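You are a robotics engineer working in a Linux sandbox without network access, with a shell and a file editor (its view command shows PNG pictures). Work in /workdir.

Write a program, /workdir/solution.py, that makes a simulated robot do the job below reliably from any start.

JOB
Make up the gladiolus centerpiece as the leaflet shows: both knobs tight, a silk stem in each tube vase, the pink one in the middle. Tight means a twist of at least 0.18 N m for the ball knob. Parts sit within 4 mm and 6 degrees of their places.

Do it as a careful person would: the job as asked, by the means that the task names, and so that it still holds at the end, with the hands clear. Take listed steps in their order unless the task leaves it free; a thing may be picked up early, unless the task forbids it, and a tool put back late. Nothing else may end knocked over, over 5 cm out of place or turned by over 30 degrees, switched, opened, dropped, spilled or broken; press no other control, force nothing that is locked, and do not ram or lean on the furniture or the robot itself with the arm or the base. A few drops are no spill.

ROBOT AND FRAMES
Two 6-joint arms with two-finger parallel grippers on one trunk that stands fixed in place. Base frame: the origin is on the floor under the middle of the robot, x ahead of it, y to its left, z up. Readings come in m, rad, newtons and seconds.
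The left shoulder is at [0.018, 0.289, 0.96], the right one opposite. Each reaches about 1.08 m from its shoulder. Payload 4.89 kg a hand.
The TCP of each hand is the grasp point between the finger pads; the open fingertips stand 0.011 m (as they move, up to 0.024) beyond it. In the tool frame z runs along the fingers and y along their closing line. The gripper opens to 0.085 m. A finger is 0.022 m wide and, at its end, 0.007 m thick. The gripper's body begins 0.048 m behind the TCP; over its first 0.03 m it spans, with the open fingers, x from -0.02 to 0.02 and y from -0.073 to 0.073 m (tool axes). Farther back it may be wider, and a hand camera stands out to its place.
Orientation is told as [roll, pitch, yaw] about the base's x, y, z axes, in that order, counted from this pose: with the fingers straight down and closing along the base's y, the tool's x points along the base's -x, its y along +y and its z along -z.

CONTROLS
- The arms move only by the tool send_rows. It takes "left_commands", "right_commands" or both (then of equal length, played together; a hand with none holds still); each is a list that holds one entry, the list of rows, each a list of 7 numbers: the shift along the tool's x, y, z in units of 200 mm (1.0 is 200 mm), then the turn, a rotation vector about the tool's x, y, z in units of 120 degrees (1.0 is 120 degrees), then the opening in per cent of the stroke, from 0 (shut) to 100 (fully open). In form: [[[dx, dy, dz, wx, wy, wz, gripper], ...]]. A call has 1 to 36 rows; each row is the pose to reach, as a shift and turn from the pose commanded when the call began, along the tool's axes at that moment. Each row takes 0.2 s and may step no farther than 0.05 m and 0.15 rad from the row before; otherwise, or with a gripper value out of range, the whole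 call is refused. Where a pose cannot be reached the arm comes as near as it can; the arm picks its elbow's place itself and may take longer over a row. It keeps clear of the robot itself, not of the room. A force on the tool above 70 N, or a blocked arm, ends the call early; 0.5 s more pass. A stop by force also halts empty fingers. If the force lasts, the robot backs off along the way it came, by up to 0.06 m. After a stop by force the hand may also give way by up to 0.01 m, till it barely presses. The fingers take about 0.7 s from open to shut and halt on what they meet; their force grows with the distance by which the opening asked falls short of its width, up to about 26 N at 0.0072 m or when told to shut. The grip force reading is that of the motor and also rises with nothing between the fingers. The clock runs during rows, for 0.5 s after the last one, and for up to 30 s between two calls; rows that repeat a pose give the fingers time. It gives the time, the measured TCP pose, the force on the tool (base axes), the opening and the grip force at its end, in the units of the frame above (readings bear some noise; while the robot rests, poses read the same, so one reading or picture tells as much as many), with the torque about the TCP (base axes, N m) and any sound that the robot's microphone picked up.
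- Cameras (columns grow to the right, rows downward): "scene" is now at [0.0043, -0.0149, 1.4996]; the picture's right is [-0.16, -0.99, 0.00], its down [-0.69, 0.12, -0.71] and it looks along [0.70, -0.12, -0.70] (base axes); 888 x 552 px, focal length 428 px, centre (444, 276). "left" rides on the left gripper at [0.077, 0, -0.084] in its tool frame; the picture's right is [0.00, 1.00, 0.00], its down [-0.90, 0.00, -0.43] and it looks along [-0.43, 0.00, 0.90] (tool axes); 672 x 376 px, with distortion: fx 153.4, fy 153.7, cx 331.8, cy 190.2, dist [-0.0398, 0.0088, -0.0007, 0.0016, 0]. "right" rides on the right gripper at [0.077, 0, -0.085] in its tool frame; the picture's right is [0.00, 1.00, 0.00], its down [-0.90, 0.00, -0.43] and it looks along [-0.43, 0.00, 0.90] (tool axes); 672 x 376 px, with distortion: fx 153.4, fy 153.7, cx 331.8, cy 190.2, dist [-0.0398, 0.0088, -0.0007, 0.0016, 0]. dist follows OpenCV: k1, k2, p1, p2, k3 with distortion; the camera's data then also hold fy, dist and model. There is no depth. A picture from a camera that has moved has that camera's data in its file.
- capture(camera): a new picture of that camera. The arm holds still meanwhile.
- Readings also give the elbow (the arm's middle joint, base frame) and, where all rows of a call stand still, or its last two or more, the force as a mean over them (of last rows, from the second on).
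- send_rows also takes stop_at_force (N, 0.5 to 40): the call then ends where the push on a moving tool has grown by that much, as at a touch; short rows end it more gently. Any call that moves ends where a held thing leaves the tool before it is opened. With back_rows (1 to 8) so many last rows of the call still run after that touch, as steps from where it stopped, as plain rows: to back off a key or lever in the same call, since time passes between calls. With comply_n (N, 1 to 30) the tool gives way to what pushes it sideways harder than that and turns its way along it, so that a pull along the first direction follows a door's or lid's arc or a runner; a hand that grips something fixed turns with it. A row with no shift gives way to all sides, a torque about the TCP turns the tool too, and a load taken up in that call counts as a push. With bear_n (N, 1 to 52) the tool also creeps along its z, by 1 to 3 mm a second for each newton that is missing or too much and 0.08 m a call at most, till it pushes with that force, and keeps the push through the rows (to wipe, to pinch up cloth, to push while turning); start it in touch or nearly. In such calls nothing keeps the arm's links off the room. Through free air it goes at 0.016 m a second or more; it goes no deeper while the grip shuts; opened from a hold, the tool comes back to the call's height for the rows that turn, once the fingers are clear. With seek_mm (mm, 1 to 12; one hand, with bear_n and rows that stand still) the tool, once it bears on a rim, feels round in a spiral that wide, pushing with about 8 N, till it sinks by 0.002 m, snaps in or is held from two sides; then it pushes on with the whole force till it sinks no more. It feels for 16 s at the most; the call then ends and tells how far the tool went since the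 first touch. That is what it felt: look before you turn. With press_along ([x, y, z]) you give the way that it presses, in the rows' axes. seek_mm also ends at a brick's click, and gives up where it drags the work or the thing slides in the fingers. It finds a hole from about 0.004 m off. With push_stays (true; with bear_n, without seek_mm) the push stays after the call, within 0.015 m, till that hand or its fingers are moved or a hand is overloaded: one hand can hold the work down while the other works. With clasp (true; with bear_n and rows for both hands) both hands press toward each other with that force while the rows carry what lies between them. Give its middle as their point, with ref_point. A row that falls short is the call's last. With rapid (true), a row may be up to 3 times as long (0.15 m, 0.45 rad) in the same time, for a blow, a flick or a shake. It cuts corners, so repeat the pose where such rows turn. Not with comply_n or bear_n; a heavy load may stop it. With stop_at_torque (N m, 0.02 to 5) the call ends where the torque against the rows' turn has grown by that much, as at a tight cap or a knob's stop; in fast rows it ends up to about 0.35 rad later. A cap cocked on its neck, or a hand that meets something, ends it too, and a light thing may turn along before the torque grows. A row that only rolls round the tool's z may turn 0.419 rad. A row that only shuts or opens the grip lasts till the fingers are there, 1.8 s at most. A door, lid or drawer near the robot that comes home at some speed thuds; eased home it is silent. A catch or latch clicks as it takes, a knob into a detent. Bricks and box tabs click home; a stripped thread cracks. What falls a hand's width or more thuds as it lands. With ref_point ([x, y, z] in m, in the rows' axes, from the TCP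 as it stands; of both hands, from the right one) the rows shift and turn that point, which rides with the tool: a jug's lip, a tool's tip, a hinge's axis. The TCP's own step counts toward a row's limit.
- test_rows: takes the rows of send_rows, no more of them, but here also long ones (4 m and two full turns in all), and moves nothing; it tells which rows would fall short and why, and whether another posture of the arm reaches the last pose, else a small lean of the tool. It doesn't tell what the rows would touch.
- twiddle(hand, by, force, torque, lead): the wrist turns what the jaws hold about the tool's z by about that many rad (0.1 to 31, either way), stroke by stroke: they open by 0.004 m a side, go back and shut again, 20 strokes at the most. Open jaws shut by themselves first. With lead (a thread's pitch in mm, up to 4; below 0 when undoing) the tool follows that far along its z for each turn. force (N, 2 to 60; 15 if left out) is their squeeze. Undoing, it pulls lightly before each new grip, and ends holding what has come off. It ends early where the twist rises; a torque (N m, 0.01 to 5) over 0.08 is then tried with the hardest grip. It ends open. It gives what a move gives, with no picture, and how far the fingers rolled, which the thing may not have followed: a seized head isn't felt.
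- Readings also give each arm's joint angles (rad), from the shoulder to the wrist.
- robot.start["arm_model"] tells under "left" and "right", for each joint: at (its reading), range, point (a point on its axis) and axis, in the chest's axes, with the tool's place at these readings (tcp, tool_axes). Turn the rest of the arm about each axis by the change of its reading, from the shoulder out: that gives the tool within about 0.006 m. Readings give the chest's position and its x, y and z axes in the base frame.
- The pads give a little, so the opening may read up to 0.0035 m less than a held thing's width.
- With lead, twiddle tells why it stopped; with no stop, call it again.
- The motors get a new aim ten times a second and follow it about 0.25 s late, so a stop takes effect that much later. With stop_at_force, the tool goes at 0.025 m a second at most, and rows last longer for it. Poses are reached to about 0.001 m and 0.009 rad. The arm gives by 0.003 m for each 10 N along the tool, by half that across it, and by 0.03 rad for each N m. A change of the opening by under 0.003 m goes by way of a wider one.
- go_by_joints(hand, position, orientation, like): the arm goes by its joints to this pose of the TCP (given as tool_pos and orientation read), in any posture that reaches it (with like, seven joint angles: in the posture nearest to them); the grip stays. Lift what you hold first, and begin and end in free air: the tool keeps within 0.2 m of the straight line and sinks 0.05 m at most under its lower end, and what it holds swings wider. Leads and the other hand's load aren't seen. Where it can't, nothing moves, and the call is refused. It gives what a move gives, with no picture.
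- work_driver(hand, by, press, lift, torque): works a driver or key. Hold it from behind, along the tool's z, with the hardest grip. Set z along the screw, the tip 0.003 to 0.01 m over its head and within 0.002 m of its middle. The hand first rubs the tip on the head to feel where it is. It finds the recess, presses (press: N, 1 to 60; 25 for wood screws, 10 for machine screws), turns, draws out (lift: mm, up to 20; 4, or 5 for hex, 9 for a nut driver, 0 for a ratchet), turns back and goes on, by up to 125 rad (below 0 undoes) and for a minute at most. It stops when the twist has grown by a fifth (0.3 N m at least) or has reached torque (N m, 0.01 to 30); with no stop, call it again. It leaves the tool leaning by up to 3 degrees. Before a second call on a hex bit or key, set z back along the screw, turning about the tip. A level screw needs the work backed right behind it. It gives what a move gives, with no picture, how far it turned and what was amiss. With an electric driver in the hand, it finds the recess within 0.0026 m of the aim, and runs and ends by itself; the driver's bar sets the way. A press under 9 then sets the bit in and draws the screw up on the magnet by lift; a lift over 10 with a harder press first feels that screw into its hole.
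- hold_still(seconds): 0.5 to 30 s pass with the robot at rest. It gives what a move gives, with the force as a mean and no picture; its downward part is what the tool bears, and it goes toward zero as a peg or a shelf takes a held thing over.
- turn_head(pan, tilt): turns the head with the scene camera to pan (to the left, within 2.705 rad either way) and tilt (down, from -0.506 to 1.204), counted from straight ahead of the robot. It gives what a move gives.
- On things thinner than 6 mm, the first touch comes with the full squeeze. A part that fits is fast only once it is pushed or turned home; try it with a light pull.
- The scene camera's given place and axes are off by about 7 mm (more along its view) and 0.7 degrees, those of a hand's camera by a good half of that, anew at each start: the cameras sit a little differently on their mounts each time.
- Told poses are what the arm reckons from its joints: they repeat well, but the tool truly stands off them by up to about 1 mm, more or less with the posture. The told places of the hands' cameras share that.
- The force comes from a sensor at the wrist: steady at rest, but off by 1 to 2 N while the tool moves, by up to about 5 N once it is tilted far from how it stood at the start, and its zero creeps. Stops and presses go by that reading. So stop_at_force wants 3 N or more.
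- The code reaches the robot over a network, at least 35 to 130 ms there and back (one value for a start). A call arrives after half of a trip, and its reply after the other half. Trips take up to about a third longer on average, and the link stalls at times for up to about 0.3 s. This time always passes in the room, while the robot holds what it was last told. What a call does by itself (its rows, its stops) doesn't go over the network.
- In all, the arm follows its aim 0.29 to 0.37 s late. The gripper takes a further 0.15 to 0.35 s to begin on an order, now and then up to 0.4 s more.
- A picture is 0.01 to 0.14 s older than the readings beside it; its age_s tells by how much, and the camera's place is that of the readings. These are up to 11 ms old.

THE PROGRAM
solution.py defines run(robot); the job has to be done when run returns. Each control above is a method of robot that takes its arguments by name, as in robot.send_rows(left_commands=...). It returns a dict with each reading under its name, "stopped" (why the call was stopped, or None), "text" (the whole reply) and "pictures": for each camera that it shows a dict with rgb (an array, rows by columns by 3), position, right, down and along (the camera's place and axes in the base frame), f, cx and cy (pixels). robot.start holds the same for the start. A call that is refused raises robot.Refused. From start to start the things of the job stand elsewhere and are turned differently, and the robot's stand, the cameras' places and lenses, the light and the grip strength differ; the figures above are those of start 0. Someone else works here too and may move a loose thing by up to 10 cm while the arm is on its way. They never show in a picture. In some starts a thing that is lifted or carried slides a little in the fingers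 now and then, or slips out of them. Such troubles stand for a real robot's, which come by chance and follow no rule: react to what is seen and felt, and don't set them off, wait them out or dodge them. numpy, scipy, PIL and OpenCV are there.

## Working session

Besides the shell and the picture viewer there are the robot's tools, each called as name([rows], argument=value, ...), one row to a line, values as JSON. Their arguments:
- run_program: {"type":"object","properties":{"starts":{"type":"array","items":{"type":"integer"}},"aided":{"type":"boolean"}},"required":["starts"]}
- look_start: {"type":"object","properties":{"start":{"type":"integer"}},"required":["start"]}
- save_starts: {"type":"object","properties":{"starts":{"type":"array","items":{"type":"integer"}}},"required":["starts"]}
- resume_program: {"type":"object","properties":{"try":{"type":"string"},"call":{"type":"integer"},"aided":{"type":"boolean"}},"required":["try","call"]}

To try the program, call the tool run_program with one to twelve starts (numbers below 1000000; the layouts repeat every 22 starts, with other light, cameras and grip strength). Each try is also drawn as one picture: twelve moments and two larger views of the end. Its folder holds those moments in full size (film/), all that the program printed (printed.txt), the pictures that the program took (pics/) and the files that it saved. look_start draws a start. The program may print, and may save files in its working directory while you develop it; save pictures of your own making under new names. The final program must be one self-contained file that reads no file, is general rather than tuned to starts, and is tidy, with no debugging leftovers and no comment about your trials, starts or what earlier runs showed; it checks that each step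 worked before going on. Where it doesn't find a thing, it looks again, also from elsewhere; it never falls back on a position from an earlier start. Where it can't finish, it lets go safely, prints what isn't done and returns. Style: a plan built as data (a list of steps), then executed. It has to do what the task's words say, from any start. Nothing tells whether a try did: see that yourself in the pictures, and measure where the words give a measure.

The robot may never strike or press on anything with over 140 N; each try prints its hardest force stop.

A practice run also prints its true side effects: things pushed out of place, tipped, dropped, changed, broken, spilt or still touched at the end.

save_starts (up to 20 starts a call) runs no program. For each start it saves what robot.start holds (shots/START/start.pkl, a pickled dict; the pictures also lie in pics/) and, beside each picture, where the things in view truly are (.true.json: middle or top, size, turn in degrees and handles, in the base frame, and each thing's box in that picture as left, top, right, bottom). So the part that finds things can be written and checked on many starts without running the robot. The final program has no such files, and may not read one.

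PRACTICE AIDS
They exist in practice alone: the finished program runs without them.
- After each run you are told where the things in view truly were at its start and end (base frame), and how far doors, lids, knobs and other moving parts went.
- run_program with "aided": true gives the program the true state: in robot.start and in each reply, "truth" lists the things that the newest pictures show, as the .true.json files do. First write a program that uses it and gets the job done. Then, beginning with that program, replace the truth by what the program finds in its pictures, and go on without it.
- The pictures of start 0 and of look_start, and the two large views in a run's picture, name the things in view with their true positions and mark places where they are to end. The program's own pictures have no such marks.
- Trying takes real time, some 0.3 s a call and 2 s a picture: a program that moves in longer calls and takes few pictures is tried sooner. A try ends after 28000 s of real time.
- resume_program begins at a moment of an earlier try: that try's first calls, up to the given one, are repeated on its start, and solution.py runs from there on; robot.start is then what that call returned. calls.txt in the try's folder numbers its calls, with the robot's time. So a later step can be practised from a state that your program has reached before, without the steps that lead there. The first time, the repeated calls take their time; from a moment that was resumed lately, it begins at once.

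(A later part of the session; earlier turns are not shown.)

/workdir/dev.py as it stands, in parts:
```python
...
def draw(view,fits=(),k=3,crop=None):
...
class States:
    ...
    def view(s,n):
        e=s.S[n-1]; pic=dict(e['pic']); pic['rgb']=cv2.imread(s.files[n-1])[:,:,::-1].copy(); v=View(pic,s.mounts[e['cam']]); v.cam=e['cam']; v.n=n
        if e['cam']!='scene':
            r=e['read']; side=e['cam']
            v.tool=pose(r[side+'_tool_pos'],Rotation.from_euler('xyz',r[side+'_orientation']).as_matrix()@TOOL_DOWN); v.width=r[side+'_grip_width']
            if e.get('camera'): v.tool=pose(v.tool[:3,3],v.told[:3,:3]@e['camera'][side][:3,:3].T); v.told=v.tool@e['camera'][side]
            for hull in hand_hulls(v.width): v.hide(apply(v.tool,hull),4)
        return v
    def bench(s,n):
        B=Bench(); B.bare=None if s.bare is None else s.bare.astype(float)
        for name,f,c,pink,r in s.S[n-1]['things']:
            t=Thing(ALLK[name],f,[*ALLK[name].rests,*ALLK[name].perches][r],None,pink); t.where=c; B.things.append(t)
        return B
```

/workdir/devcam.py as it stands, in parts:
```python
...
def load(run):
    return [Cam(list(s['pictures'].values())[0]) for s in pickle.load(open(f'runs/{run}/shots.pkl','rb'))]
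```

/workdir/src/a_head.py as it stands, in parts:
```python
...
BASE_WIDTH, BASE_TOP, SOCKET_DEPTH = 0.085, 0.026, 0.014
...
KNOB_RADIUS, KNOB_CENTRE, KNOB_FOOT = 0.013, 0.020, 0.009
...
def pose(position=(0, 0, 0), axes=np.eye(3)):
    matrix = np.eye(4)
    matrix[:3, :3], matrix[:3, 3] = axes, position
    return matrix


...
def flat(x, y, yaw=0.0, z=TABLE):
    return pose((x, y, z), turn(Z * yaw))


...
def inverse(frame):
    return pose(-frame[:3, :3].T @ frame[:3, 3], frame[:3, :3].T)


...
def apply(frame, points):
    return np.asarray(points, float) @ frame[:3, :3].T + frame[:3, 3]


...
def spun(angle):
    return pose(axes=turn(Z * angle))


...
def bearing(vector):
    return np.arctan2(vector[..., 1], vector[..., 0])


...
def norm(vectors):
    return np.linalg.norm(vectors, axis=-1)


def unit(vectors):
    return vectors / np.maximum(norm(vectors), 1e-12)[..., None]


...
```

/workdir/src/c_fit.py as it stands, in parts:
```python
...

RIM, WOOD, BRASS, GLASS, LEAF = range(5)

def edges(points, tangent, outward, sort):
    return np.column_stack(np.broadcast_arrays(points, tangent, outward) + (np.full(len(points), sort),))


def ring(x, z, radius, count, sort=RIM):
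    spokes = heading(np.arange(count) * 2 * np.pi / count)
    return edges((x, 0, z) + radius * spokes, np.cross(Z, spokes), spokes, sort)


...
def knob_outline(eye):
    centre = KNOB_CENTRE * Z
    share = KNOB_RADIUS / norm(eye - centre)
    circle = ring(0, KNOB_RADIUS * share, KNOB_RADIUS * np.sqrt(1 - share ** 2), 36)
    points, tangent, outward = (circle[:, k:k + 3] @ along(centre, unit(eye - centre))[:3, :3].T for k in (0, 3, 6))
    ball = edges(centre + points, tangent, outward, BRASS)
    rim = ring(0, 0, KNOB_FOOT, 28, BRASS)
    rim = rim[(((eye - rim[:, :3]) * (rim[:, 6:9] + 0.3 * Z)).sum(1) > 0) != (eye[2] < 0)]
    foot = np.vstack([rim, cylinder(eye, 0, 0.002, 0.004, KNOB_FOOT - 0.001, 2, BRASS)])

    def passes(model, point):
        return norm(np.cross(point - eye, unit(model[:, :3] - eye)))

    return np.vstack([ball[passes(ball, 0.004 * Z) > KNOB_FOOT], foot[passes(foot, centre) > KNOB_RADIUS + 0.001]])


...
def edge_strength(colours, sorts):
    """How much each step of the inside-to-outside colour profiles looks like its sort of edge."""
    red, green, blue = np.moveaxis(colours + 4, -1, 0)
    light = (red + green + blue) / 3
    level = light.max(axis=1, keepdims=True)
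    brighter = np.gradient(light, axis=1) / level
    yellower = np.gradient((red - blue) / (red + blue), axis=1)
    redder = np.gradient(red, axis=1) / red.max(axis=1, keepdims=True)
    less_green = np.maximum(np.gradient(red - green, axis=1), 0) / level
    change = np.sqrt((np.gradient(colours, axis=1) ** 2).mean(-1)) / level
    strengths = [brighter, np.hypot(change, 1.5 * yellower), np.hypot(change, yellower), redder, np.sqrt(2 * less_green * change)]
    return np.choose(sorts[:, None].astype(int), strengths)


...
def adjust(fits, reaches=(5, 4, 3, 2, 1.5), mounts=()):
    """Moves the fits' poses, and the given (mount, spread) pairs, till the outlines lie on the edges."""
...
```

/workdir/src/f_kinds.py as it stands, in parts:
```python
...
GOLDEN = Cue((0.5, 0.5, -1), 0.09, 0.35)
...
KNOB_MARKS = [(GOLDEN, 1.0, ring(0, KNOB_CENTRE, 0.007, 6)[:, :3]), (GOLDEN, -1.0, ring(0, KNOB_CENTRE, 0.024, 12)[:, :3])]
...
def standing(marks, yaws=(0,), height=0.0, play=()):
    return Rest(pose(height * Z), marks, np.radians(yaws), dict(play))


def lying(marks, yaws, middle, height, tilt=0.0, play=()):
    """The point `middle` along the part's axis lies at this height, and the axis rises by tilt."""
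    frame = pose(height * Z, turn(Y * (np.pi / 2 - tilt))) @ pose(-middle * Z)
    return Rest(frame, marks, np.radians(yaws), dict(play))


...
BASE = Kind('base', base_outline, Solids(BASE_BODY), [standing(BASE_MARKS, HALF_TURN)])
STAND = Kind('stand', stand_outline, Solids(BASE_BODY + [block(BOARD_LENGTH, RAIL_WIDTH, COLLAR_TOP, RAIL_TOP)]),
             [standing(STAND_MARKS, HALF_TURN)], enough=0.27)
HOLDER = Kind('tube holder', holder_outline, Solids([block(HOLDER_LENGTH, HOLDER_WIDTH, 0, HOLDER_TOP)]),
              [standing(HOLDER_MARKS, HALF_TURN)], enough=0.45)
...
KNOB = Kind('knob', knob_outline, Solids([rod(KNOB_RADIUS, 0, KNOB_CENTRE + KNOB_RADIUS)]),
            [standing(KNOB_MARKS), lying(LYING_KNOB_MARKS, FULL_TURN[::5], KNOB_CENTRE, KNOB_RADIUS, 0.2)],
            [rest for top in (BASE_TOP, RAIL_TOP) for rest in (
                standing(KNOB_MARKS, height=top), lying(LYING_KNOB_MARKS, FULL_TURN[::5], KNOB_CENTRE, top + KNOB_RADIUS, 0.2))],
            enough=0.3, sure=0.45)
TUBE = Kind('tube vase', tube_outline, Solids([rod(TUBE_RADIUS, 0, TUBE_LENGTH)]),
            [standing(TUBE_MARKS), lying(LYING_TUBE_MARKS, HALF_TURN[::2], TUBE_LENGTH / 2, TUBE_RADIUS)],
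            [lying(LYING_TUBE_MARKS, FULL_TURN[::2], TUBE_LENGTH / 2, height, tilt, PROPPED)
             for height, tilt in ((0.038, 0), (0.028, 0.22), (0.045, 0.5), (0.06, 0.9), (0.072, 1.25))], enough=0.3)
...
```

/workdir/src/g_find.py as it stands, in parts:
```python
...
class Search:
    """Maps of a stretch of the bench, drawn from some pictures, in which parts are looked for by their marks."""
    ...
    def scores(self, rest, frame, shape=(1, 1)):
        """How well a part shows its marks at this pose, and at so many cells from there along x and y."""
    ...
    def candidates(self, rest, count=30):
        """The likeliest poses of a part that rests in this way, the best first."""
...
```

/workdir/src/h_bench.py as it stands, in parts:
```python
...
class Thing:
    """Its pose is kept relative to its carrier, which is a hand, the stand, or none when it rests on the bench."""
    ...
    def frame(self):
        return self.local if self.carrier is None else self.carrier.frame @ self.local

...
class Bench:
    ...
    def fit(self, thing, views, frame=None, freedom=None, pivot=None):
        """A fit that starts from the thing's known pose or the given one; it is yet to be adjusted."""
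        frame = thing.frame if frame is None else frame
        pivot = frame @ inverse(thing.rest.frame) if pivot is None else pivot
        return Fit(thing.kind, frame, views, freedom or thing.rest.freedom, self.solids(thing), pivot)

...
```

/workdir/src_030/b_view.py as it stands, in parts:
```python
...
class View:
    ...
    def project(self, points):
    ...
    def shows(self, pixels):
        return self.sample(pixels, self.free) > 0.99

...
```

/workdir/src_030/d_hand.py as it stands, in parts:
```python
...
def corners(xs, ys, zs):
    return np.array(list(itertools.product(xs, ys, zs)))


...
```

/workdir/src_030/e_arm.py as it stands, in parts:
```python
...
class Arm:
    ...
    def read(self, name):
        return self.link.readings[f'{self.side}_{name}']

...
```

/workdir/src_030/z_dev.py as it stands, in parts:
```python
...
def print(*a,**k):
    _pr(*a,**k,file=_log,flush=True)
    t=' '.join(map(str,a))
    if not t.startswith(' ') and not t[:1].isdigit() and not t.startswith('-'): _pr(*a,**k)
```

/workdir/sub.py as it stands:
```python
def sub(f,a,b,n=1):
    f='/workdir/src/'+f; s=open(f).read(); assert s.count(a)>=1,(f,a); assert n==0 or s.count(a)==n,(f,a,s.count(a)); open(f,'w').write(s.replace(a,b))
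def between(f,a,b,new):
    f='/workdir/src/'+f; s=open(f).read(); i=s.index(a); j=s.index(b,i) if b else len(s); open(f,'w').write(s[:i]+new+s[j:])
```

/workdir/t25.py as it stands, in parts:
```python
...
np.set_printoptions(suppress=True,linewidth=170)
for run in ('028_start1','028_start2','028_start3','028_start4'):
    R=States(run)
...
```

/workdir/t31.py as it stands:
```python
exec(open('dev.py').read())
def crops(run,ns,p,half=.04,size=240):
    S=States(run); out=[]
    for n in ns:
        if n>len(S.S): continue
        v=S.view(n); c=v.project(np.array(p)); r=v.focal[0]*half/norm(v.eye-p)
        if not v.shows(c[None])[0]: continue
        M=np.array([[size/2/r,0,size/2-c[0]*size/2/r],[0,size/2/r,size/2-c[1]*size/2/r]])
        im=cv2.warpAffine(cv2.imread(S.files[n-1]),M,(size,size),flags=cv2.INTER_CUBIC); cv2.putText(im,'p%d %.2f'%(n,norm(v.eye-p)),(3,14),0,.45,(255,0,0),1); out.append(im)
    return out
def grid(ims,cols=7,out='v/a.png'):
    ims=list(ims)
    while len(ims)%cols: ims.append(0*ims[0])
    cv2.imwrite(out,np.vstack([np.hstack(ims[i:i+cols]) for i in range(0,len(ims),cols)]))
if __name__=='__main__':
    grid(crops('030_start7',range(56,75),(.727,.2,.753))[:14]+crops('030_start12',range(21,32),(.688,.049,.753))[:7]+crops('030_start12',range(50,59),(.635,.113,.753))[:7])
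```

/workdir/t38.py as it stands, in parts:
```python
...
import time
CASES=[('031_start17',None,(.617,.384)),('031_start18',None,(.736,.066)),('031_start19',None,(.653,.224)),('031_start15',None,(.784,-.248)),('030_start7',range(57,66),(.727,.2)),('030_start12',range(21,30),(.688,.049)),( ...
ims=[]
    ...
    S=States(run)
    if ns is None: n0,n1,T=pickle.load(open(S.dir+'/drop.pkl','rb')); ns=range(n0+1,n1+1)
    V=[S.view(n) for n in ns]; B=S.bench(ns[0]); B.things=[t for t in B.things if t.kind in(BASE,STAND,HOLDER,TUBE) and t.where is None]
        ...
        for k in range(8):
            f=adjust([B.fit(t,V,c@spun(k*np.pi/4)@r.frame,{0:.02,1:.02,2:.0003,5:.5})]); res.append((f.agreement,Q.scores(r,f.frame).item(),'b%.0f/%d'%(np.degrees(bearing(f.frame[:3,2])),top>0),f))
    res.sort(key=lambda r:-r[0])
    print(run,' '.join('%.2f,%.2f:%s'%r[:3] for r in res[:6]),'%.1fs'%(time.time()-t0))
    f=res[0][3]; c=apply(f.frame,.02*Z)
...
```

View /workdir/v/a.png

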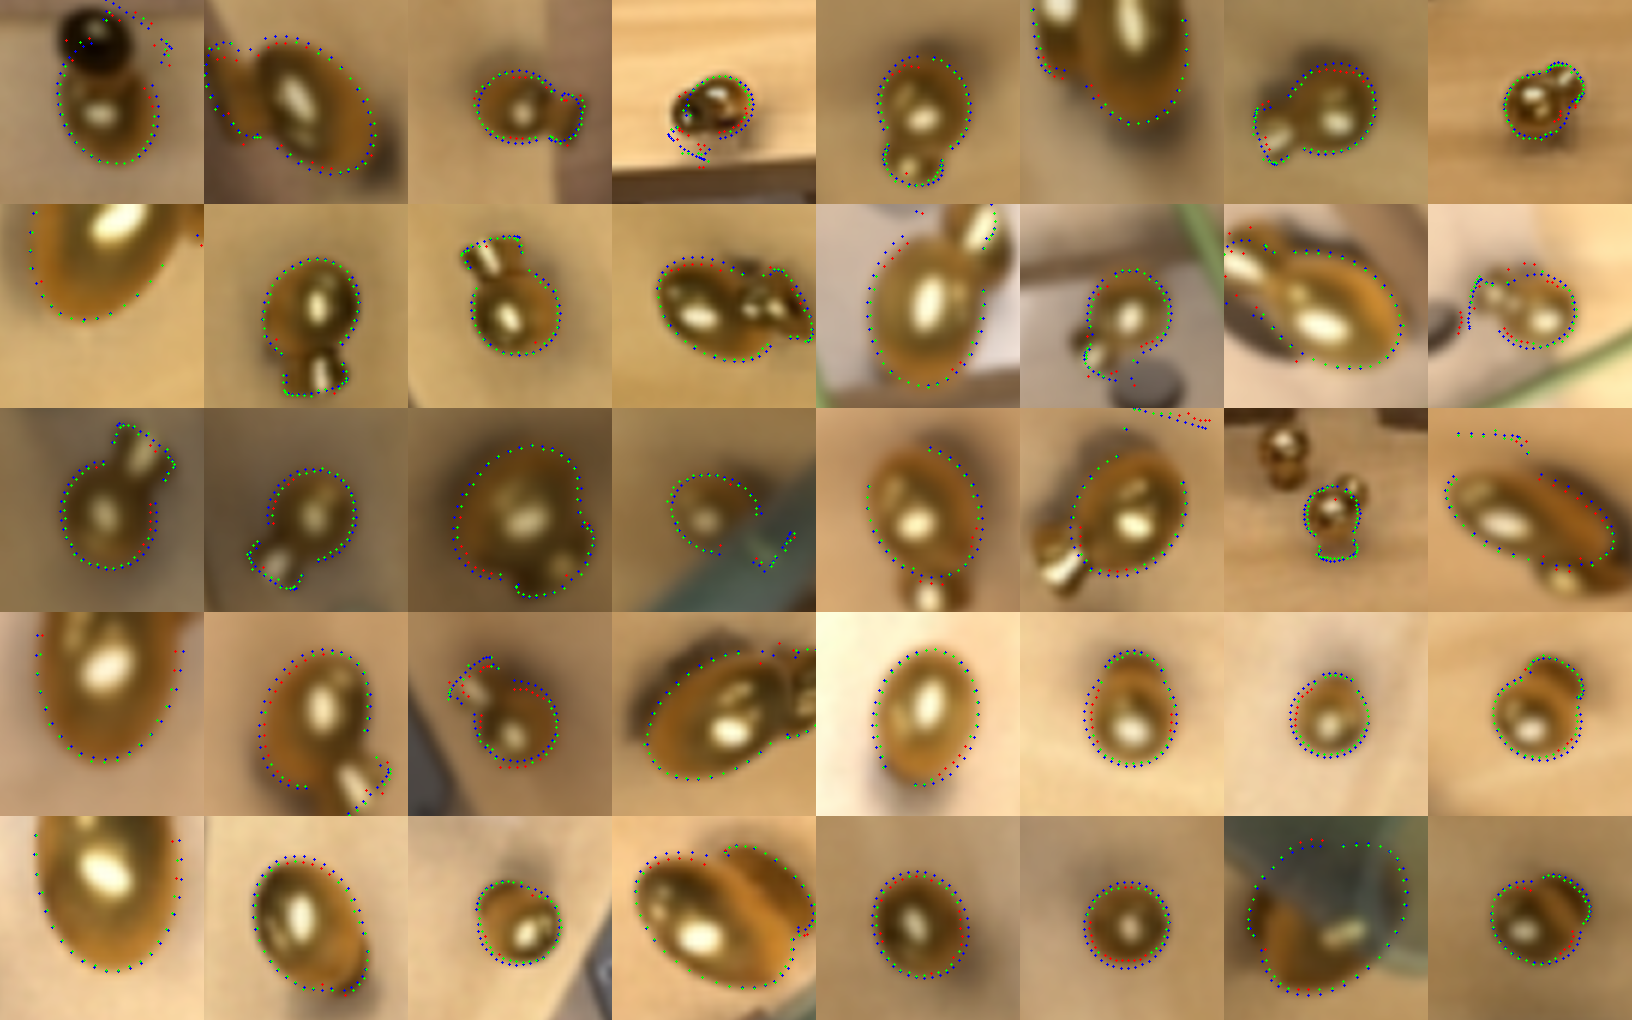

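```bash
cd /workdir && cat > t39.py <<'E'
exec(open('t31.py').read().split("if __name__")[0])
import time
CASES=[('031_start17',None,(.617,.384)),('030_start12',range(21,32),(.688,.049)),('030_start12',range(50,62),(.635,.113)),('030_start7',range(57,75),(.727,.2))]
ims=[]
for run,ns,p in CASES:
    S=States(run)
    if ns is None: n0,n1,T=pickle.load(open(S.dir+'/drop.pkl','rb')); ns=range(n0+1,n1+1)
    ns=[n for n in ns if n<=len(S.S)]
    V=[S.view(n) for n in ns]; B=S.bench(ns[0]); B.things=[t for t in B.things if t.kind in(BASE,STAND,HOLDER,TUBE) and t.where is None]
    print(run)
    for v in V:
        c0=np.array([*p,.753])
        if not v.shows(v.project(c0)[None])[0] or norm(v.eye-c0)>(.5 if v.cam!='scene' else 2): continue
        Q=Search([v],np.subtract(p,.03),np.add(p,.03)); res=[]
        r=lying([(GOLDEN,1,corners((0,),(-.005,.005),(.009,.017,.025))),(GOLDEN,-1,corners((0,),(-.024,.024),(0,.017,.034)))],[0,90],.017,KNOB_RADIUS-.0006,.2); t=Thing(KNOB,pose(),r)
        c=Q.candidates(r)[0]@inverse(r.frame)
        for k in range(12):
            f=adjust([B.fit(t,[v],c@spun(k*np.pi/6)@r.frame,{0:.02,1:.02,2:.0003,5:.5})]); res.append((f.agreement,f))
        a,f=max(res,key=lambda r:r[0]); c=apply(f.frame,.02*Z)
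        print('  p%d t%.1f d%.2f a%.2f n%d'%(v.n,S.S[v.n-1]['read']['time'],norm(v.eye-c),a,f.looked_for),np.round(c[:2]*1000,1),'b%.0f'%np.degrees(bearing(f.frame[:3,2])))
        q=np.clip(v.project(c).astype(int),17,[v.rgb.shape[1]-17,v.rgb.shape[0]-17]); im=draw(v,[f],5,(q[0]-17,q[1]-17,q[0]+17,q[1]+17)); cv2.putText(im,'p%d'%v.n,(3,14),0,.5,(255,0,0),1); ims.append(im)
grid(ims,9)
E
python3 t39.py
```

```text
031_start17
  p29 t235.2 d0.32 a0.67 n48 [618.5 384.1] b-75
  p30 t239.8 d0.37 a0.69 n48 [619.2 385.1] b-28
  p32 t249.9 d0.37 a0.61 n47 [619.4 382.6] b-28
  p33 t256.3 d1.05 a0.70 n48 [614.2 388.4] b25
030_start12
  p23 t156.1 d0.28 a0.64 n47 [688.9  46.3] b-161
  p27 t181.5 d0.27 a0.71 n47 [689.5  46.2] b151
  p29 t193.7 d1.05 a0.84 n47 [735.9  69.9] b8
  p30 t210.2 d0.19 a0.82 n47 [688.8  46.1] b152
  p31 t216.9 d0.12 a0.75 n48 [688.6  46.8] b151
030_start12
  p52 t364.1 d0.34 a0.77 n43 [634.9 112.6] b-63
  p54 t379.4 d0.44 a0.63 n48 [635.8 112.4] b-88
  p55 t384.1 d0.30 a0.66 n47 [633.9 113.4] b-71
  p56 t389.5 d0.25 a0.73 n22 [635.2 112.1] b-30
  p57 t394.9 d0.31 a0.74 n47 [634.5 111. ] b-98
  p58 t401.8 d0.98 a0.71 n45 [622.8 112.1] b171
030_start7
  p59 t577.6 d0.42 a0.79 n41 [727.4 194.8] b-99
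  p61 t592.6 d0.40 a0.65 n48 [731.9 204.8] b-52
  p62 t597.1 d0.29 a0.72 n46 [732.  205.2] b-140
  p63 t602.1 d0.29 a0.52 n47 [731.5 206.9] b-34
  p64 t607.2 d0.29 a0.71 n47 [732.2 205. ] b-140
  p65 t614.1 d1.06 a0.79 n48 [731.6 206.5] b21
  p66 t628.7 d0.22 a0.64 n38 [726.9 198.6] b-111
  p67 t632.7 d0.23 a0.92 n44 [731.7 206.2] b-142
  p68 t635.4 d0.17 a0.87 n41 [731.5 206.9] b-144
  p69 t644.0 d1.05 a0.77 n43 [720.4 202.8] b-176
  p70 t651.6 d0.24 a0.65 n48 [735.1 209.1] b55
  p71 t656.0 d0.23 a0.88 n48 [731.5 206.1] b-142
  p72 t661.7 d0.22 a0.62 n39 [727.6 197.9] b-107
  p73 t665.7 d0.23 a0.90 n44 [731.6 206. ] b-142
  p74 t672.3 d0.16 a0.61 n41 [726.7 200.4] b-126
```

```bash
cd /workdir && cat > t40.py <<'E'
exec(open('t31.py').read().split("if __name__")[0])
CASES=[('031_start17',(29,30,32,33),(.619,.384)),('030_start12',(23,27,30,31),(.689,.046)),('030_start12',(52,54,55,57),(.635,.113)),('030_start7',(59,62,66,67),(.731,.206)),('031_start15',None,(.784,-.248)),('031_start21',None,(.755,-.049))]
ims=[]
for run,ns,p in CASES:
    S=States(run); c=np.array([*p,.757])
    if ns is None:
        n0,n1,T=pickle.load(open(S.dir+'/drop.pkl','rb')); V=[S.view(n) for n in range(n0+1,n1+1)]
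        V=sorted(V,key=lambda v:-v.focal[0]*unit(v.eye-c)[2]/norm(v.eye-c)*v.shows(v.project(c)[None])[0])[:4]
    else: V=[S.view(n) for n in ns]
    for v in V:
        q=np.clip(v.project(c).astype(int),20,[v.rgb.shape[1]-20,v.rgb.shape[0]-20]); a=v.rgb[q[1]-20:q[1]+20,q[0]-20:q[0]+20]
        g=np.log(a+8)@np.array(GOLDEN.mix); g=g-np.median(g)
        ims.append(cv2.resize(a[:,:,::-1].astype(np.uint8),(200,200),interpolation=cv2.INTER_CUBIC))
        ims.append(cv2.resize(np.repeat(np.clip(60+200*g,0,255).astype(np.uint8)[...,None],3,2),(200,200),interpolation=cv2.INTER_CUBIC))
grid(ims,8)
E
python3 t40.py
```

```text
(no output)
```

View /workdir/v/a.png

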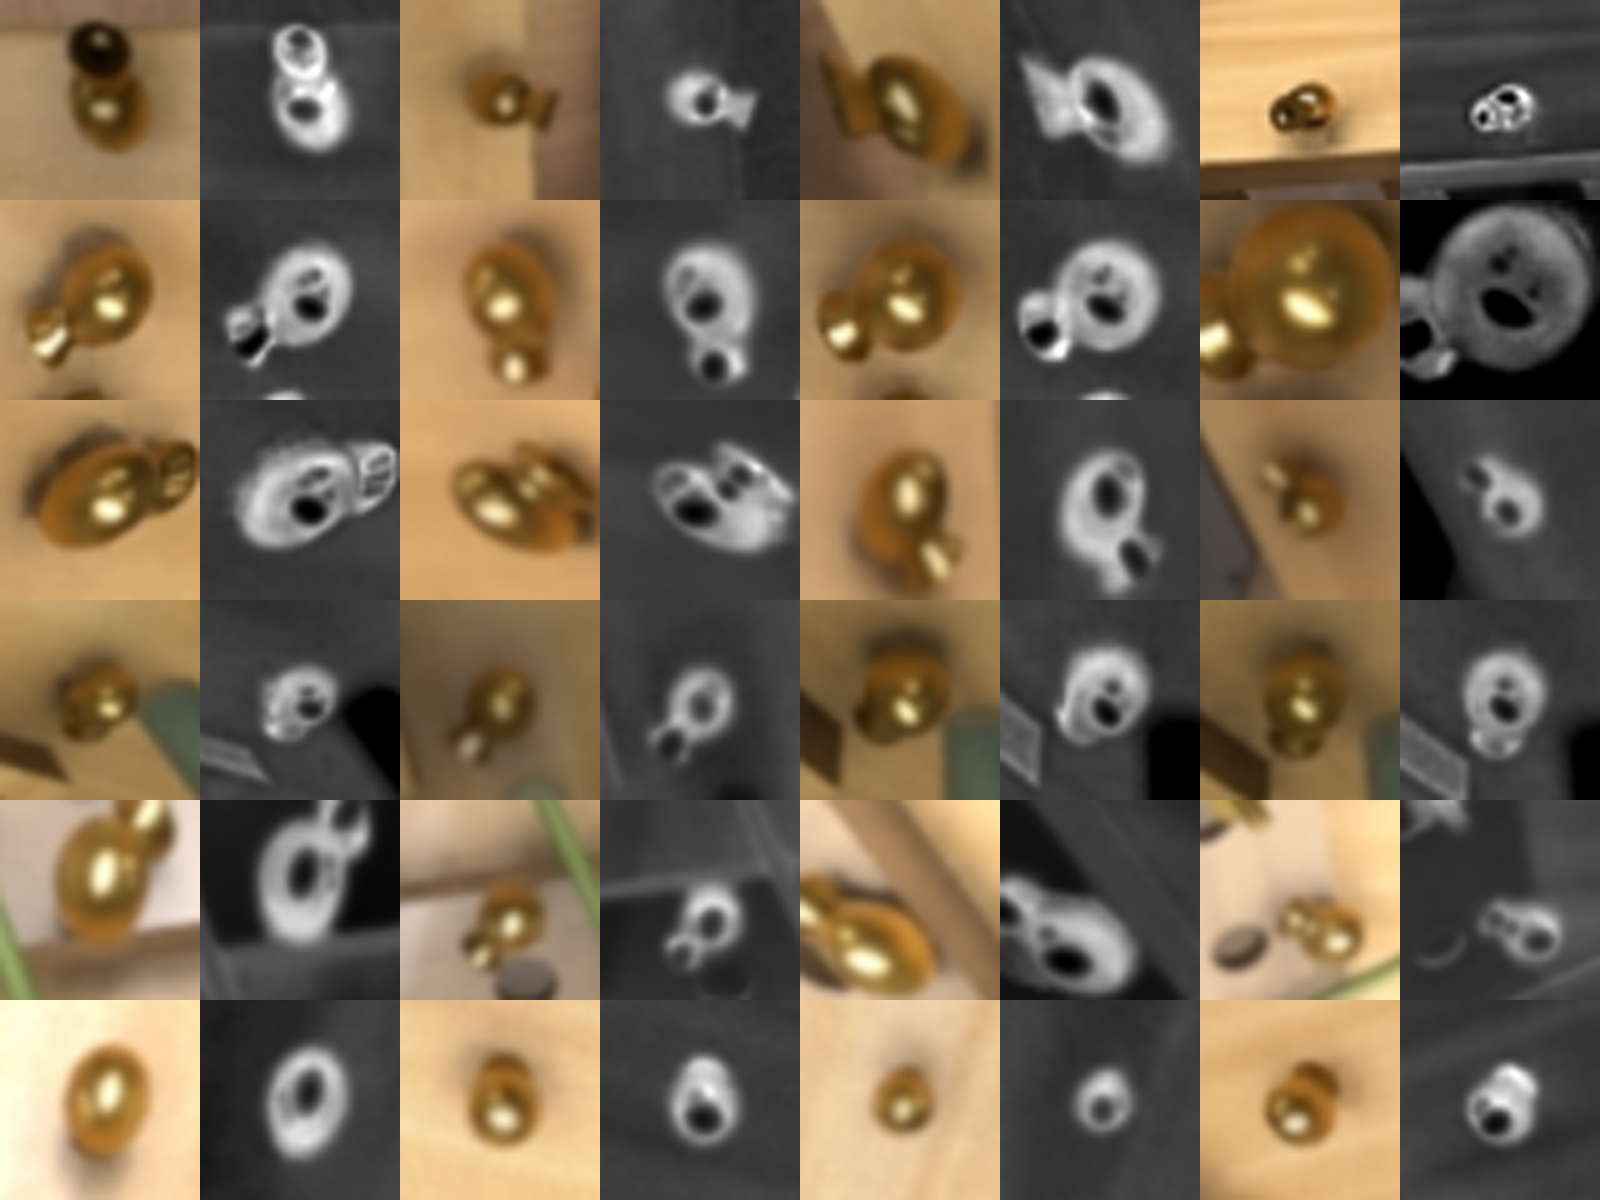

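```bash
cd /workdir && python3 - <<'E'
exec(open('sub.py').read())
sub('c_fit.py',"RIM, WOOD, BRASS, GLASS, LEAF = range(5)","RIM, WOOD, BRASS, GOLD, GLASS, LEAF = range(6)")
sub('c_fit.py',"ball = edges(centre + points, tangent, outward, BRASS)","ball = edges(centre + points, tangent, outward, GOLD)")
sub('c_fit.py',"rim = ring(0, 0, KNOB_FOOT, 28, BRASS)","rim = ring(0, 0, KNOB_FOOT, 28, GOLD)")
sub('c_fit.py',"KNOB_FOOT - 0.001, 2, BRASS)","KNOB_FOOT - 0.001, 2, GOLD)")
sub('c_fit.py',"""    strengths = [brighter, np.hypot(change, 1.5 * yellower), np.hypot(change, yellower), redder, np.sqrt(2 * less_green * change)]
""","""    strengths = [brighter, np.hypot(change, 1.5 * yellower), np.hypot(change, yellower), -yellower, redder,
                 np.sqrt(2 * less_green * change)]
""")
E
sed -i 's/{0:.02,1:.02,2:.0003,5:.5}/{0:.02,1:.02,2:.0003,4:.3,5:.5}/; s/KNOB_RADIUS-.0006,.2)/KNOB_RADIUS,.0)/' t38.py
sed -i "s/'b%.0f\/%d'%(np.degrees(bearing(f.frame\[:3,2\])),top>0)/'b%.0f,t%.2f\/%d'%(np.degrees(bearing(f.frame[:3,2])),f.frame[2,2],top>0)/; s/res\[:6\]/res[:5]/" t38.py; python3 t38.py
```

```text
031_start17 0.47,0.82:b-63,t-0.18/0 0.46,0.78:b136,t-0.20/0 0.46,0.77:b-35,t0.23/0 0.45,0.78:b157,t-0.13/0 0.43,0.79:b5,t-0.13/0 1.6s
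031_start18 0.62,0.70:b148,t0.27/0 0.52,0.68:b158,t0.45/0 0.45,0.72:b84,t-0.13/0 0.44,0.67:b-97,t0.02/0 0.43,0.62:b-48,t0.07/0 1.6s
031_start19 0.66,0.83:b-83,t-0.10/0 0.61,0.67:b-113,t0.55/0 0.60,0.61:b-71,t-0.14/0 0.50,0.75:b-26,t-0.16/0 0.44,0.76:b89,t0.08/0 1.6s
031_start15 0.59,0.80:b80,t0.22/1 0.49,0.75:b119,t0.11/1 0.49,0.71:b37,t0.03/1 0.44,0.65:b19,t-0.02/1 0.43,0.60:b-88,t0.00/1 1.5s
030_start7 0.63,0.76:b-137,t0.25/0 0.48,0.69:b180,t0.04/0 0.45,0.63:b-103,t0.41/0 0.45,0.61:b120,t0.01/0 0.42,0.53:b-50,t0.02/0 1.5s
030_start12 0.63,0.60:b154,t0.27/0 0.50,0.65:b-169,t-0.08/0 0.46,0.70:b-143,t-0.03/0 0.40,0.71:b6,t-0.16/0 0.40,0.79:b-80,t-0.16/0 1.6s
030_start12 0.57,0.74:b-66,t0.21/0 0.45,0.76:b-88,t0.57/0 0.43,0.64:b-9,t-0.15/0 0.36,0.66:b46,t-0.07/0 0.33,0.72:b83,t-0.03/0 1.6s
031_start21 0.61,0.71:up0 0.43,0.63:b172,t0.28/0 0.40,0.70:b115,t0.22/0 0.37,0.66:b-108,t0.12/0 0.36,0.72:b91,t-0.06/0 1.6s
031_start13 0.71,0.74:up0 0.38,0.77:b-21,t0.55/0 0.36,0.73:b-29,t0.56/0 0.34,0.85:b106,t0.23/0 0.33,0.78:b174,t0.22/0 2.3s
031_start17 0.48,0.73:up0 0.32,0.74:b123,t0.39/0 0.31,0.69:b-101,t0.03/0 0.30,0.72:b-161,t0.27/0 0.29,0.68:b67,t0.02/0 2.9s
```

View /workdir/v/a.png

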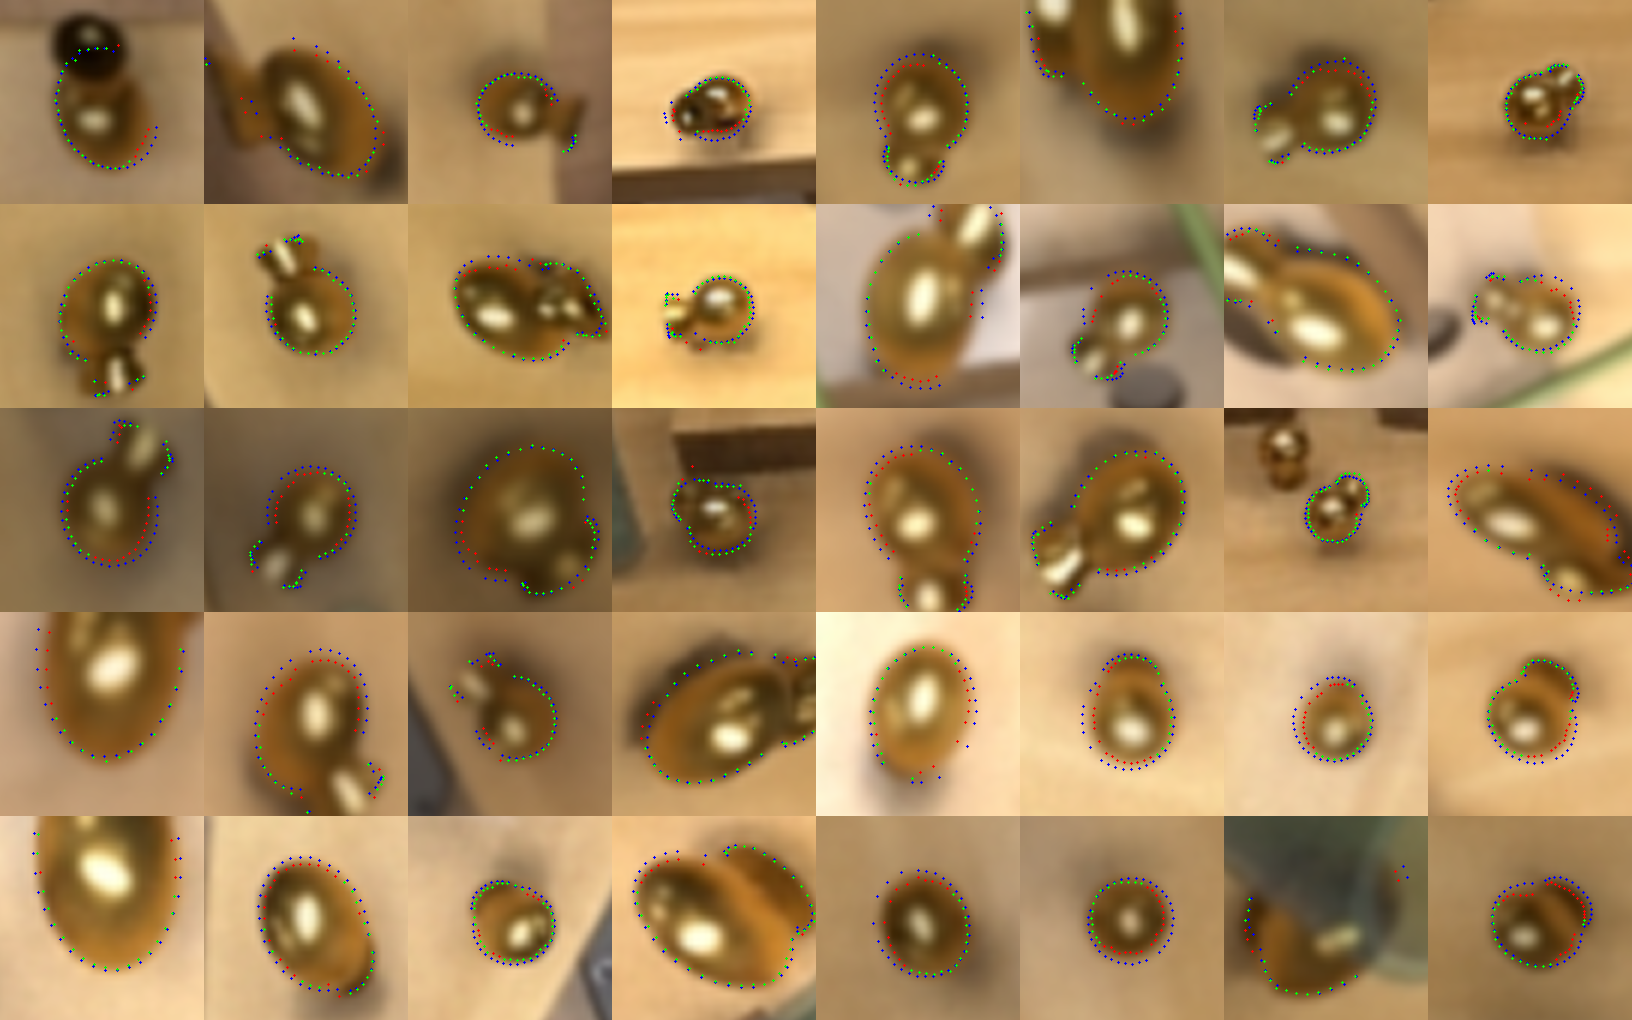

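```bash
cd /workdir && cat > t41.py <<'E'
exec(open('t31.py').read().split("if __name__")[0])
import sys
CASES=[('031_start17',None,(.617,.384)),('031_start18',None,(.736,.066)),('031_start19',None,(.653,.224)),('031_start15',None,(.784,-.248)),('030_start7',range(57,66),(.727,.2)),('030_start12',range(21,30),(.688,.049)),('030_start12',range(50,59),(.635,.113)),('031_start21',None,(.755,-.049)),('031_start13',None,(.638,-.088)),('031_start17',None,(.716,.272))]
old=edge_strength
def variant(k):
    def f(colours,sorts):
        s=old(colours,sorts); red,green,blue=np.moveaxis(colours+4,-1,0)
        bluer=np.gradient(blue,axis=1)/blue.max(axis=1,keepdims=True); y=-np.gradient((red-blue)/(red+blue),axis=1)
        n=[bluer,np.sqrt(np.maximum(bluer,0)*np.maximum(y,0)),np.where(y>0,bluer,0*y)][k]
        return np.where(sorts[:,None]==GOLD,n,s)
    return f
D=[]
for run,ns,p in CASES:
    S=States(run)
    if ns is None: n0,n1,T=pickle.load(open(S.dir+'/drop.pkl','rb')); ns=range(n0+1,n1+1)
    V=[S.view(n) for n in ns]; B=S.bench(ns[0]); B.things=[t for t in B.things if t.kind in(BASE,STAND,HOLDER,TUBE) and t.where is None]
    D.append((run,V,B,Search(V,np.subtract(p,.02),np.add(p,.02))))
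for k in map(int,sys.argv[1:]):
  edge_strength=variant(k); ims=[]; print('variant',k)
  for run,V,B,Q in D:
    res=[]
    for top in (0,BASE_TOP):
        r=standing(KNOB_MARKS,height=top); t=Thing(KNOB,pose(),r); f=adjust([B.fit(t,V,Q.candidates(r)[0])]); res.append((f.agreement,Q.scores(r,f.frame).item(),'up%d'%(top>0),f))
        r=lying([(GOLDEN,1,corners((0,),(-.005,.005),(.009,.017,.025))),(GOLDEN,-1,corners((0,),(-.024,.024),(0,.017,.034)))],[0,90],.017,top+KNOB_RADIUS-.0006,.2); t=Thing(KNOB,pose(),r)
        c=Q.candidates(r)[0]@inverse(r.frame)
        for j in range(8):
            f=adjust([B.fit(t,V,c@spun(j*np.pi/4)@r.frame,{0:.02,1:.02,2:.0005,4:.2,5:.5})]); res.append((f.agreement,Q.scores(r,f.frame).item(),'b%.0f,t%.2f/%d'%(np.degrees(bearing(f.frame[:3,2])),f.frame[2,2],top>0),f))
    res.sort(key=lambda r:-r[0])
    print(run,' '.join('%.2f,%.2f:%s'%r[:3] for r in res[:4]))
    f=res[0][3]; c=apply(f.frame,.02*Z)
    for v in sorted(V,key=lambda v:-v.focal[0]*unit(v.eye-c)[2]/norm(v.eye-c)*v.shows(v.project(c)[None])[0])[:4]:
        q=np.clip(v.project(c).astype(int),17,[v.rgb.shape[1]-17,v.rgb.shape[0]-17]); ims.append(draw(v,[f],6,(q[0]-17,q[1]-17,q[0]+17,q[1]+17)))
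  grid(ims,8)
E
python3 t41.py 1 2 0
```

```text
variant 1
031_start17 0.57,0.80:b-28,t0.10/0 0.55,0.75:b1,t0.02/0 0.50,0.65:b-113,t0.49/0 0.49,0.70:b-105,t0.48/0
031_start18 0.73,0.68:b146,t0.26/0 0.72,0.68:b145,t0.25/0 0.57,0.68:b109,t0.24/0 0.47,0.73:b7,t0.13/0
031_start19 0.78,0.78:b-91,t0.25/0 0.62,0.72:b-50,t0.18/0 0.54,0.76:b-3,t0.17/0 0.50,0.74:b37,t0.19/0
031_start15 0.64,0.80:b77,t0.23/1 0.52,0.71:b34,t0.14/1 0.50,0.67:b39,t0.19/1 0.49,0.72:up1
030_start7 0.71,0.76:b-140,t0.21/0 0.55,0.64:b-161,t0.40/0 0.52,0.71:b-104,t0.21/0 0.46,0.62:b-52,t0.16/0
030_start12 0.69,0.56:b153,t0.25/0 0.67,0.65:b153,t0.20/0 0.50,0.77:b6,t0.10/0 0.47,0.67:b16,t0.11/0
030_start12 0.61,0.68:b-62,t0.19/0 0.53,0.78:b-87,t0.55/0 0.48,0.76:b-88,t0.52/0 0.48,0.69:b-23,t0.04/0
031_start21 0.78,0.69:up0 0.45,0.66:b172,t0.23/0 0.44,0.73:b115,t0.14/0 0.41,0.67:b108,t0.19/0
031_start13 0.82,0.74:up0 0.40,0.77:b-20,t0.51/0 0.38,0.87:b112,t0.25/0 0.37,0.73:b-25,t0.50/0
031_start17 0.67,0.73:up0 0.38,0.73:b125,t0.32/0 0.36,0.78:b120,t0.35/0 0.36,0.67:b-162,t0.15/0
variant 2
031_start17 0.62,0.80:b-28,t0.08/0 0.61,0.75:b-1,t0.04/0 0.61,0.74:b-107,t0.49/0 0.58,0.74:b-109,t0.47/0
031_start18 0.77,0.68:b145,t0.23/0 0.75,0.68:b145,t0.23/0 0.61,0.77:b118,t0.34/0 0.51,0.75:b9,t0.25/0
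031_start19 0.80,0.73:b-90,t0.24/0 0.66,0.72:b-52,t0.19/0 0.60,0.76:b-4,t0.18/0 0.55,0.75:b36,t0.20/0
031_start15 0.66,0.80:b72,t0.22/1 0.53,0.71:b40,t0.20/1 0.53,0.73:b38,t0.17/1 0.51,0.82:b-109,t0.21/1
030_start7 0.75,0.75:b-141,t0.19/0 0.58,0.71:b-109,t0.22/0 0.55,0.63:b-166,t0.39/0 0.54,0.63:b-54,t0.18/0
030_start12 0.63,0.57:b153,t0.24/0 0.56,0.67:b137,t0.46/0 0.54,0.77:b6,t0.14/0 0.53,0.69:b22,t0.15/0
030_start12 0.64,0.67:b-61,t0.17/0 0.58,0.74:b-85,t0.48/0 0.53,0.67:b-21,t0.27/0 0.51,0.78:b38,t0.58/0
031_start21 0.94,0.68:up0 0.50,0.76:b114,t0.03/0 0.48,0.63:b-96,t0.66/0 0.44,0.66:b-115,t0.16/0
031_start13 0.91,0.74:up0 0.45,0.83:b100,t0.16/0 0.44,0.84:b123,t0.20/0 0.43,0.71:b-86,t0.12/0
031_start17 0.88,0.73:up0 0.48,0.78:b107,t0.38/0 0.47,0.75:b124,t0.27/0 0.43,0.64:b-168,t0.12/0
variant 0
031_start17 0.62,0.80:b-28,t0.07/0 0.61,0.75:b-1,t0.04/0 0.61,0.74:b-107,t0.48/0 0.59,0.65:b-109,t0.46/0
031_start18 0.78,0.68:b145,t0.24/0 0.76,0.68:b145,t0.24/0 0.61,0.77:b117,t0.34/0 0.54,0.75:b9,t0.28/0
031_start19 0.79,0.73:b-90,t0.24/0 0.65,0.72:b-52,t0.19/0 0.59,0.76:b-4,t0.18/0 0.55,0.72:b36,t0.18/0
031_start15 0.66,0.80:b72,t0.23/1 0.53,0.71:b40,t0.20/1 0.53,0.73:b38,t0.18/1 0.51,0.72:up1
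030_start7 0.74,0.75:b-141,t0.19/0 0.57,0.63:b-167,t0.38/0 0.57,0.71:b-110,t0.20/0 0.54,0.76:b3,t0.21/0
030_start12 0.66,0.65:b152,t0.19/0 0.62,0.57:b152,t0.24/0 0.54,0.77:b6,t0.14/0 0.52,0.67:b83,t0.20/0
030_start12 0.66,0.67:b-61,t0.17/0 0.55,0.73:b-85,t0.47/0 0.51,0.69:b-19,t0.32/0 0.50,0.75:b40,t0.56/0
031_start21 0.95,0.68:up0 0.49,0.76:b115,t0.03/0 0.48,0.63:b-96,t0.65/0 0.43,0.66:b-115,t0.18/0
031_start13 0.91,0.74:up0 0.44,0.82:b123,t0.19/0 0.43,0.71:b-86,t0.11/0 0.43,0.81:b166,t0.19/0
031_start17 0.90,0.73:up0 0.49,0.75:b125,t0.27/0 0.49,0.78:b107,t0.40/0 0.44,0.63:b-168,t0.12/0
```

```bash
cd /workdir && python3 - <<'E'
exec(open('sub.py').read())
sub('c_fit.py',"""    redder = np.gradient(red, axis=1) / red.max(axis=1, keepdims=True)
""","""    redder, bluer = (np.gradient(channel, axis=1) / channel.max(axis=1, keepdims=True) for channel in (red, blue))
""")
sub('c_fit.py',"-yellower, redder,","bluer, redder,")
E
cat > t42.py <<'E'
exec(open('t31.py').read().split("if __name__")[0])
import sys
CASES=[('031_start17',None,(.617,.384)),('031_start18',None,(.736,.066)),('031_start19',None,(.653,.224)),('031_start15',None,(.784,-.248)),('030_start7',range(57,66),(.727,.2)),('030_start12',range(21,30),(.688,.049)),('030_start12',range(50,59),(.635,.113)),('028_start4',range(29,38),None)]
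ims=[]
for run,ns,p in CASES:
    S=States(run)
    if p is None: continue
    if ns is None: n0,n1,T=pickle.load(open(S.dir+'/drop.pkl','rb')); ns=range(n0+1,n1+1)
    V=[S.view(n) for n in ns]; B=S.bench(ns[0]); B.things=[t for t in B.things if t.kind in(BASE,STAND,HOLDER,TUBE) and t.where is None]
    Q=Search(V,np.subtract(p,.02),np.add(p,.02))
    res=[]; top=BASE_TOP*(run[-2:]=='15')
    r0=standing(KNOB_MARKS,height=top-.007); c=Q.candidates(r0)[0]; c0=apply(c,.02*Z)
    for tilt in (.2,-.5,-1.1):
        r=lying([],[0,90],.02,top+KNOB_RADIUS,tilt); t=Thing(KNOB,pose(),r)
        for j in range(12):
            f=adjust([B.fit(t,V,flat(*c0[:2],j*np.pi/6)@r.frame,{0:.02,1:.02,2:.0005,4:.2,5:.5})]); res.append((f.agreement,'b%.0f,t%.2f'%(np.degrees(bearing(f.frame[:3,2])),np.arcsin(f.frame[2,2])),f))
    res.sort(key=lambda r:-r[0]); f=res[0][2]; c=apply(f.frame,.02*Z)
    print(run,'e%.1f s%.2f'%(1000*norm(c-c0),Q.scores(r0,pose(c-.02*Z)).item()),' '.join('%.2f:%s'%r[:2] for r in res[:7]))
    for v in sorted(V,key=lambda v:-v.focal[0]*unit(v.eye-c)[2]/norm(v.eye-c)*v.shows(v.project(c)[None])[0])[:4]:
        q=np.clip(v.project(c).astype(int),17,[v.rgb.shape[1]-17,v.rgb.shape[0]-17]); ims.append(draw(v,[f],5,(q[0]-17,q[1]-17,q[0]+17,q[1]+17)))
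grid(ims,8)
E
python3 t42.py
```

```text
031_start17 e5.8 s0.77 0.82:b-12,t-0.78 0.82:b-13,t-0.77 0.81:b-12,t-0.79 0.81:b-12,t-0.77 0.81:b-12,t-0.79 0.80:b-12,t-0.80 0.68:b17,t-1.13
031_start18 e2.7 s0.76 0.79:b145,t0.24 0.77:b145,t0.23 0.76:b144,t0.28 0.58:b112,t-0.47 0.57:b70,t-0.91 0.56:b84,t-0.87 0.55:b89,t0.06
031_start19 e3.0 s0.72 0.80:b-91,t0.25 0.79:b-90,t0.24 0.67:b-52,t0.17 0.66:b-58,t-0.39 0.65:b-52,t0.20 0.63:b-105,t-0.52 0.62:b-113,t0.35
031_start15 e4.0 s0.75 0.66:b71,t0.21 0.66:b72,t0.21 0.62:b66,t-0.14 0.61:b67,t-0.13 0.59:b-106,t-0.32 0.56:b32,t-0.32 0.54:b-32,t-0.48
030_start7 e4.0 s0.72 0.75:b-141,t0.20 0.70:b-143,t-0.01 0.58:b-111,t0.23 0.57:b176,t-0.48 0.56:b-160,t-1.39 0.56:b-166,t0.37 0.56:b177,t-0.43
030_start12 e4.9 s0.79 0.66:b153,t0.20 0.63:b153,t0.21 0.54:b7,t0.13 0.54:b118,t0.31 0.54:b6,t0.17 0.53:b-167,t-0.34 0.52:b167,t-0.58
030_start12 e2.7 s0.65 0.66:b-61,t0.17 0.57:b-86,t0.45 0.57:b-85,t0.47 0.53:b-68,t-0.10 0.53:b-21,t0.27 0.52:b-23,t0.07 0.50:b-24,t-0.40
```

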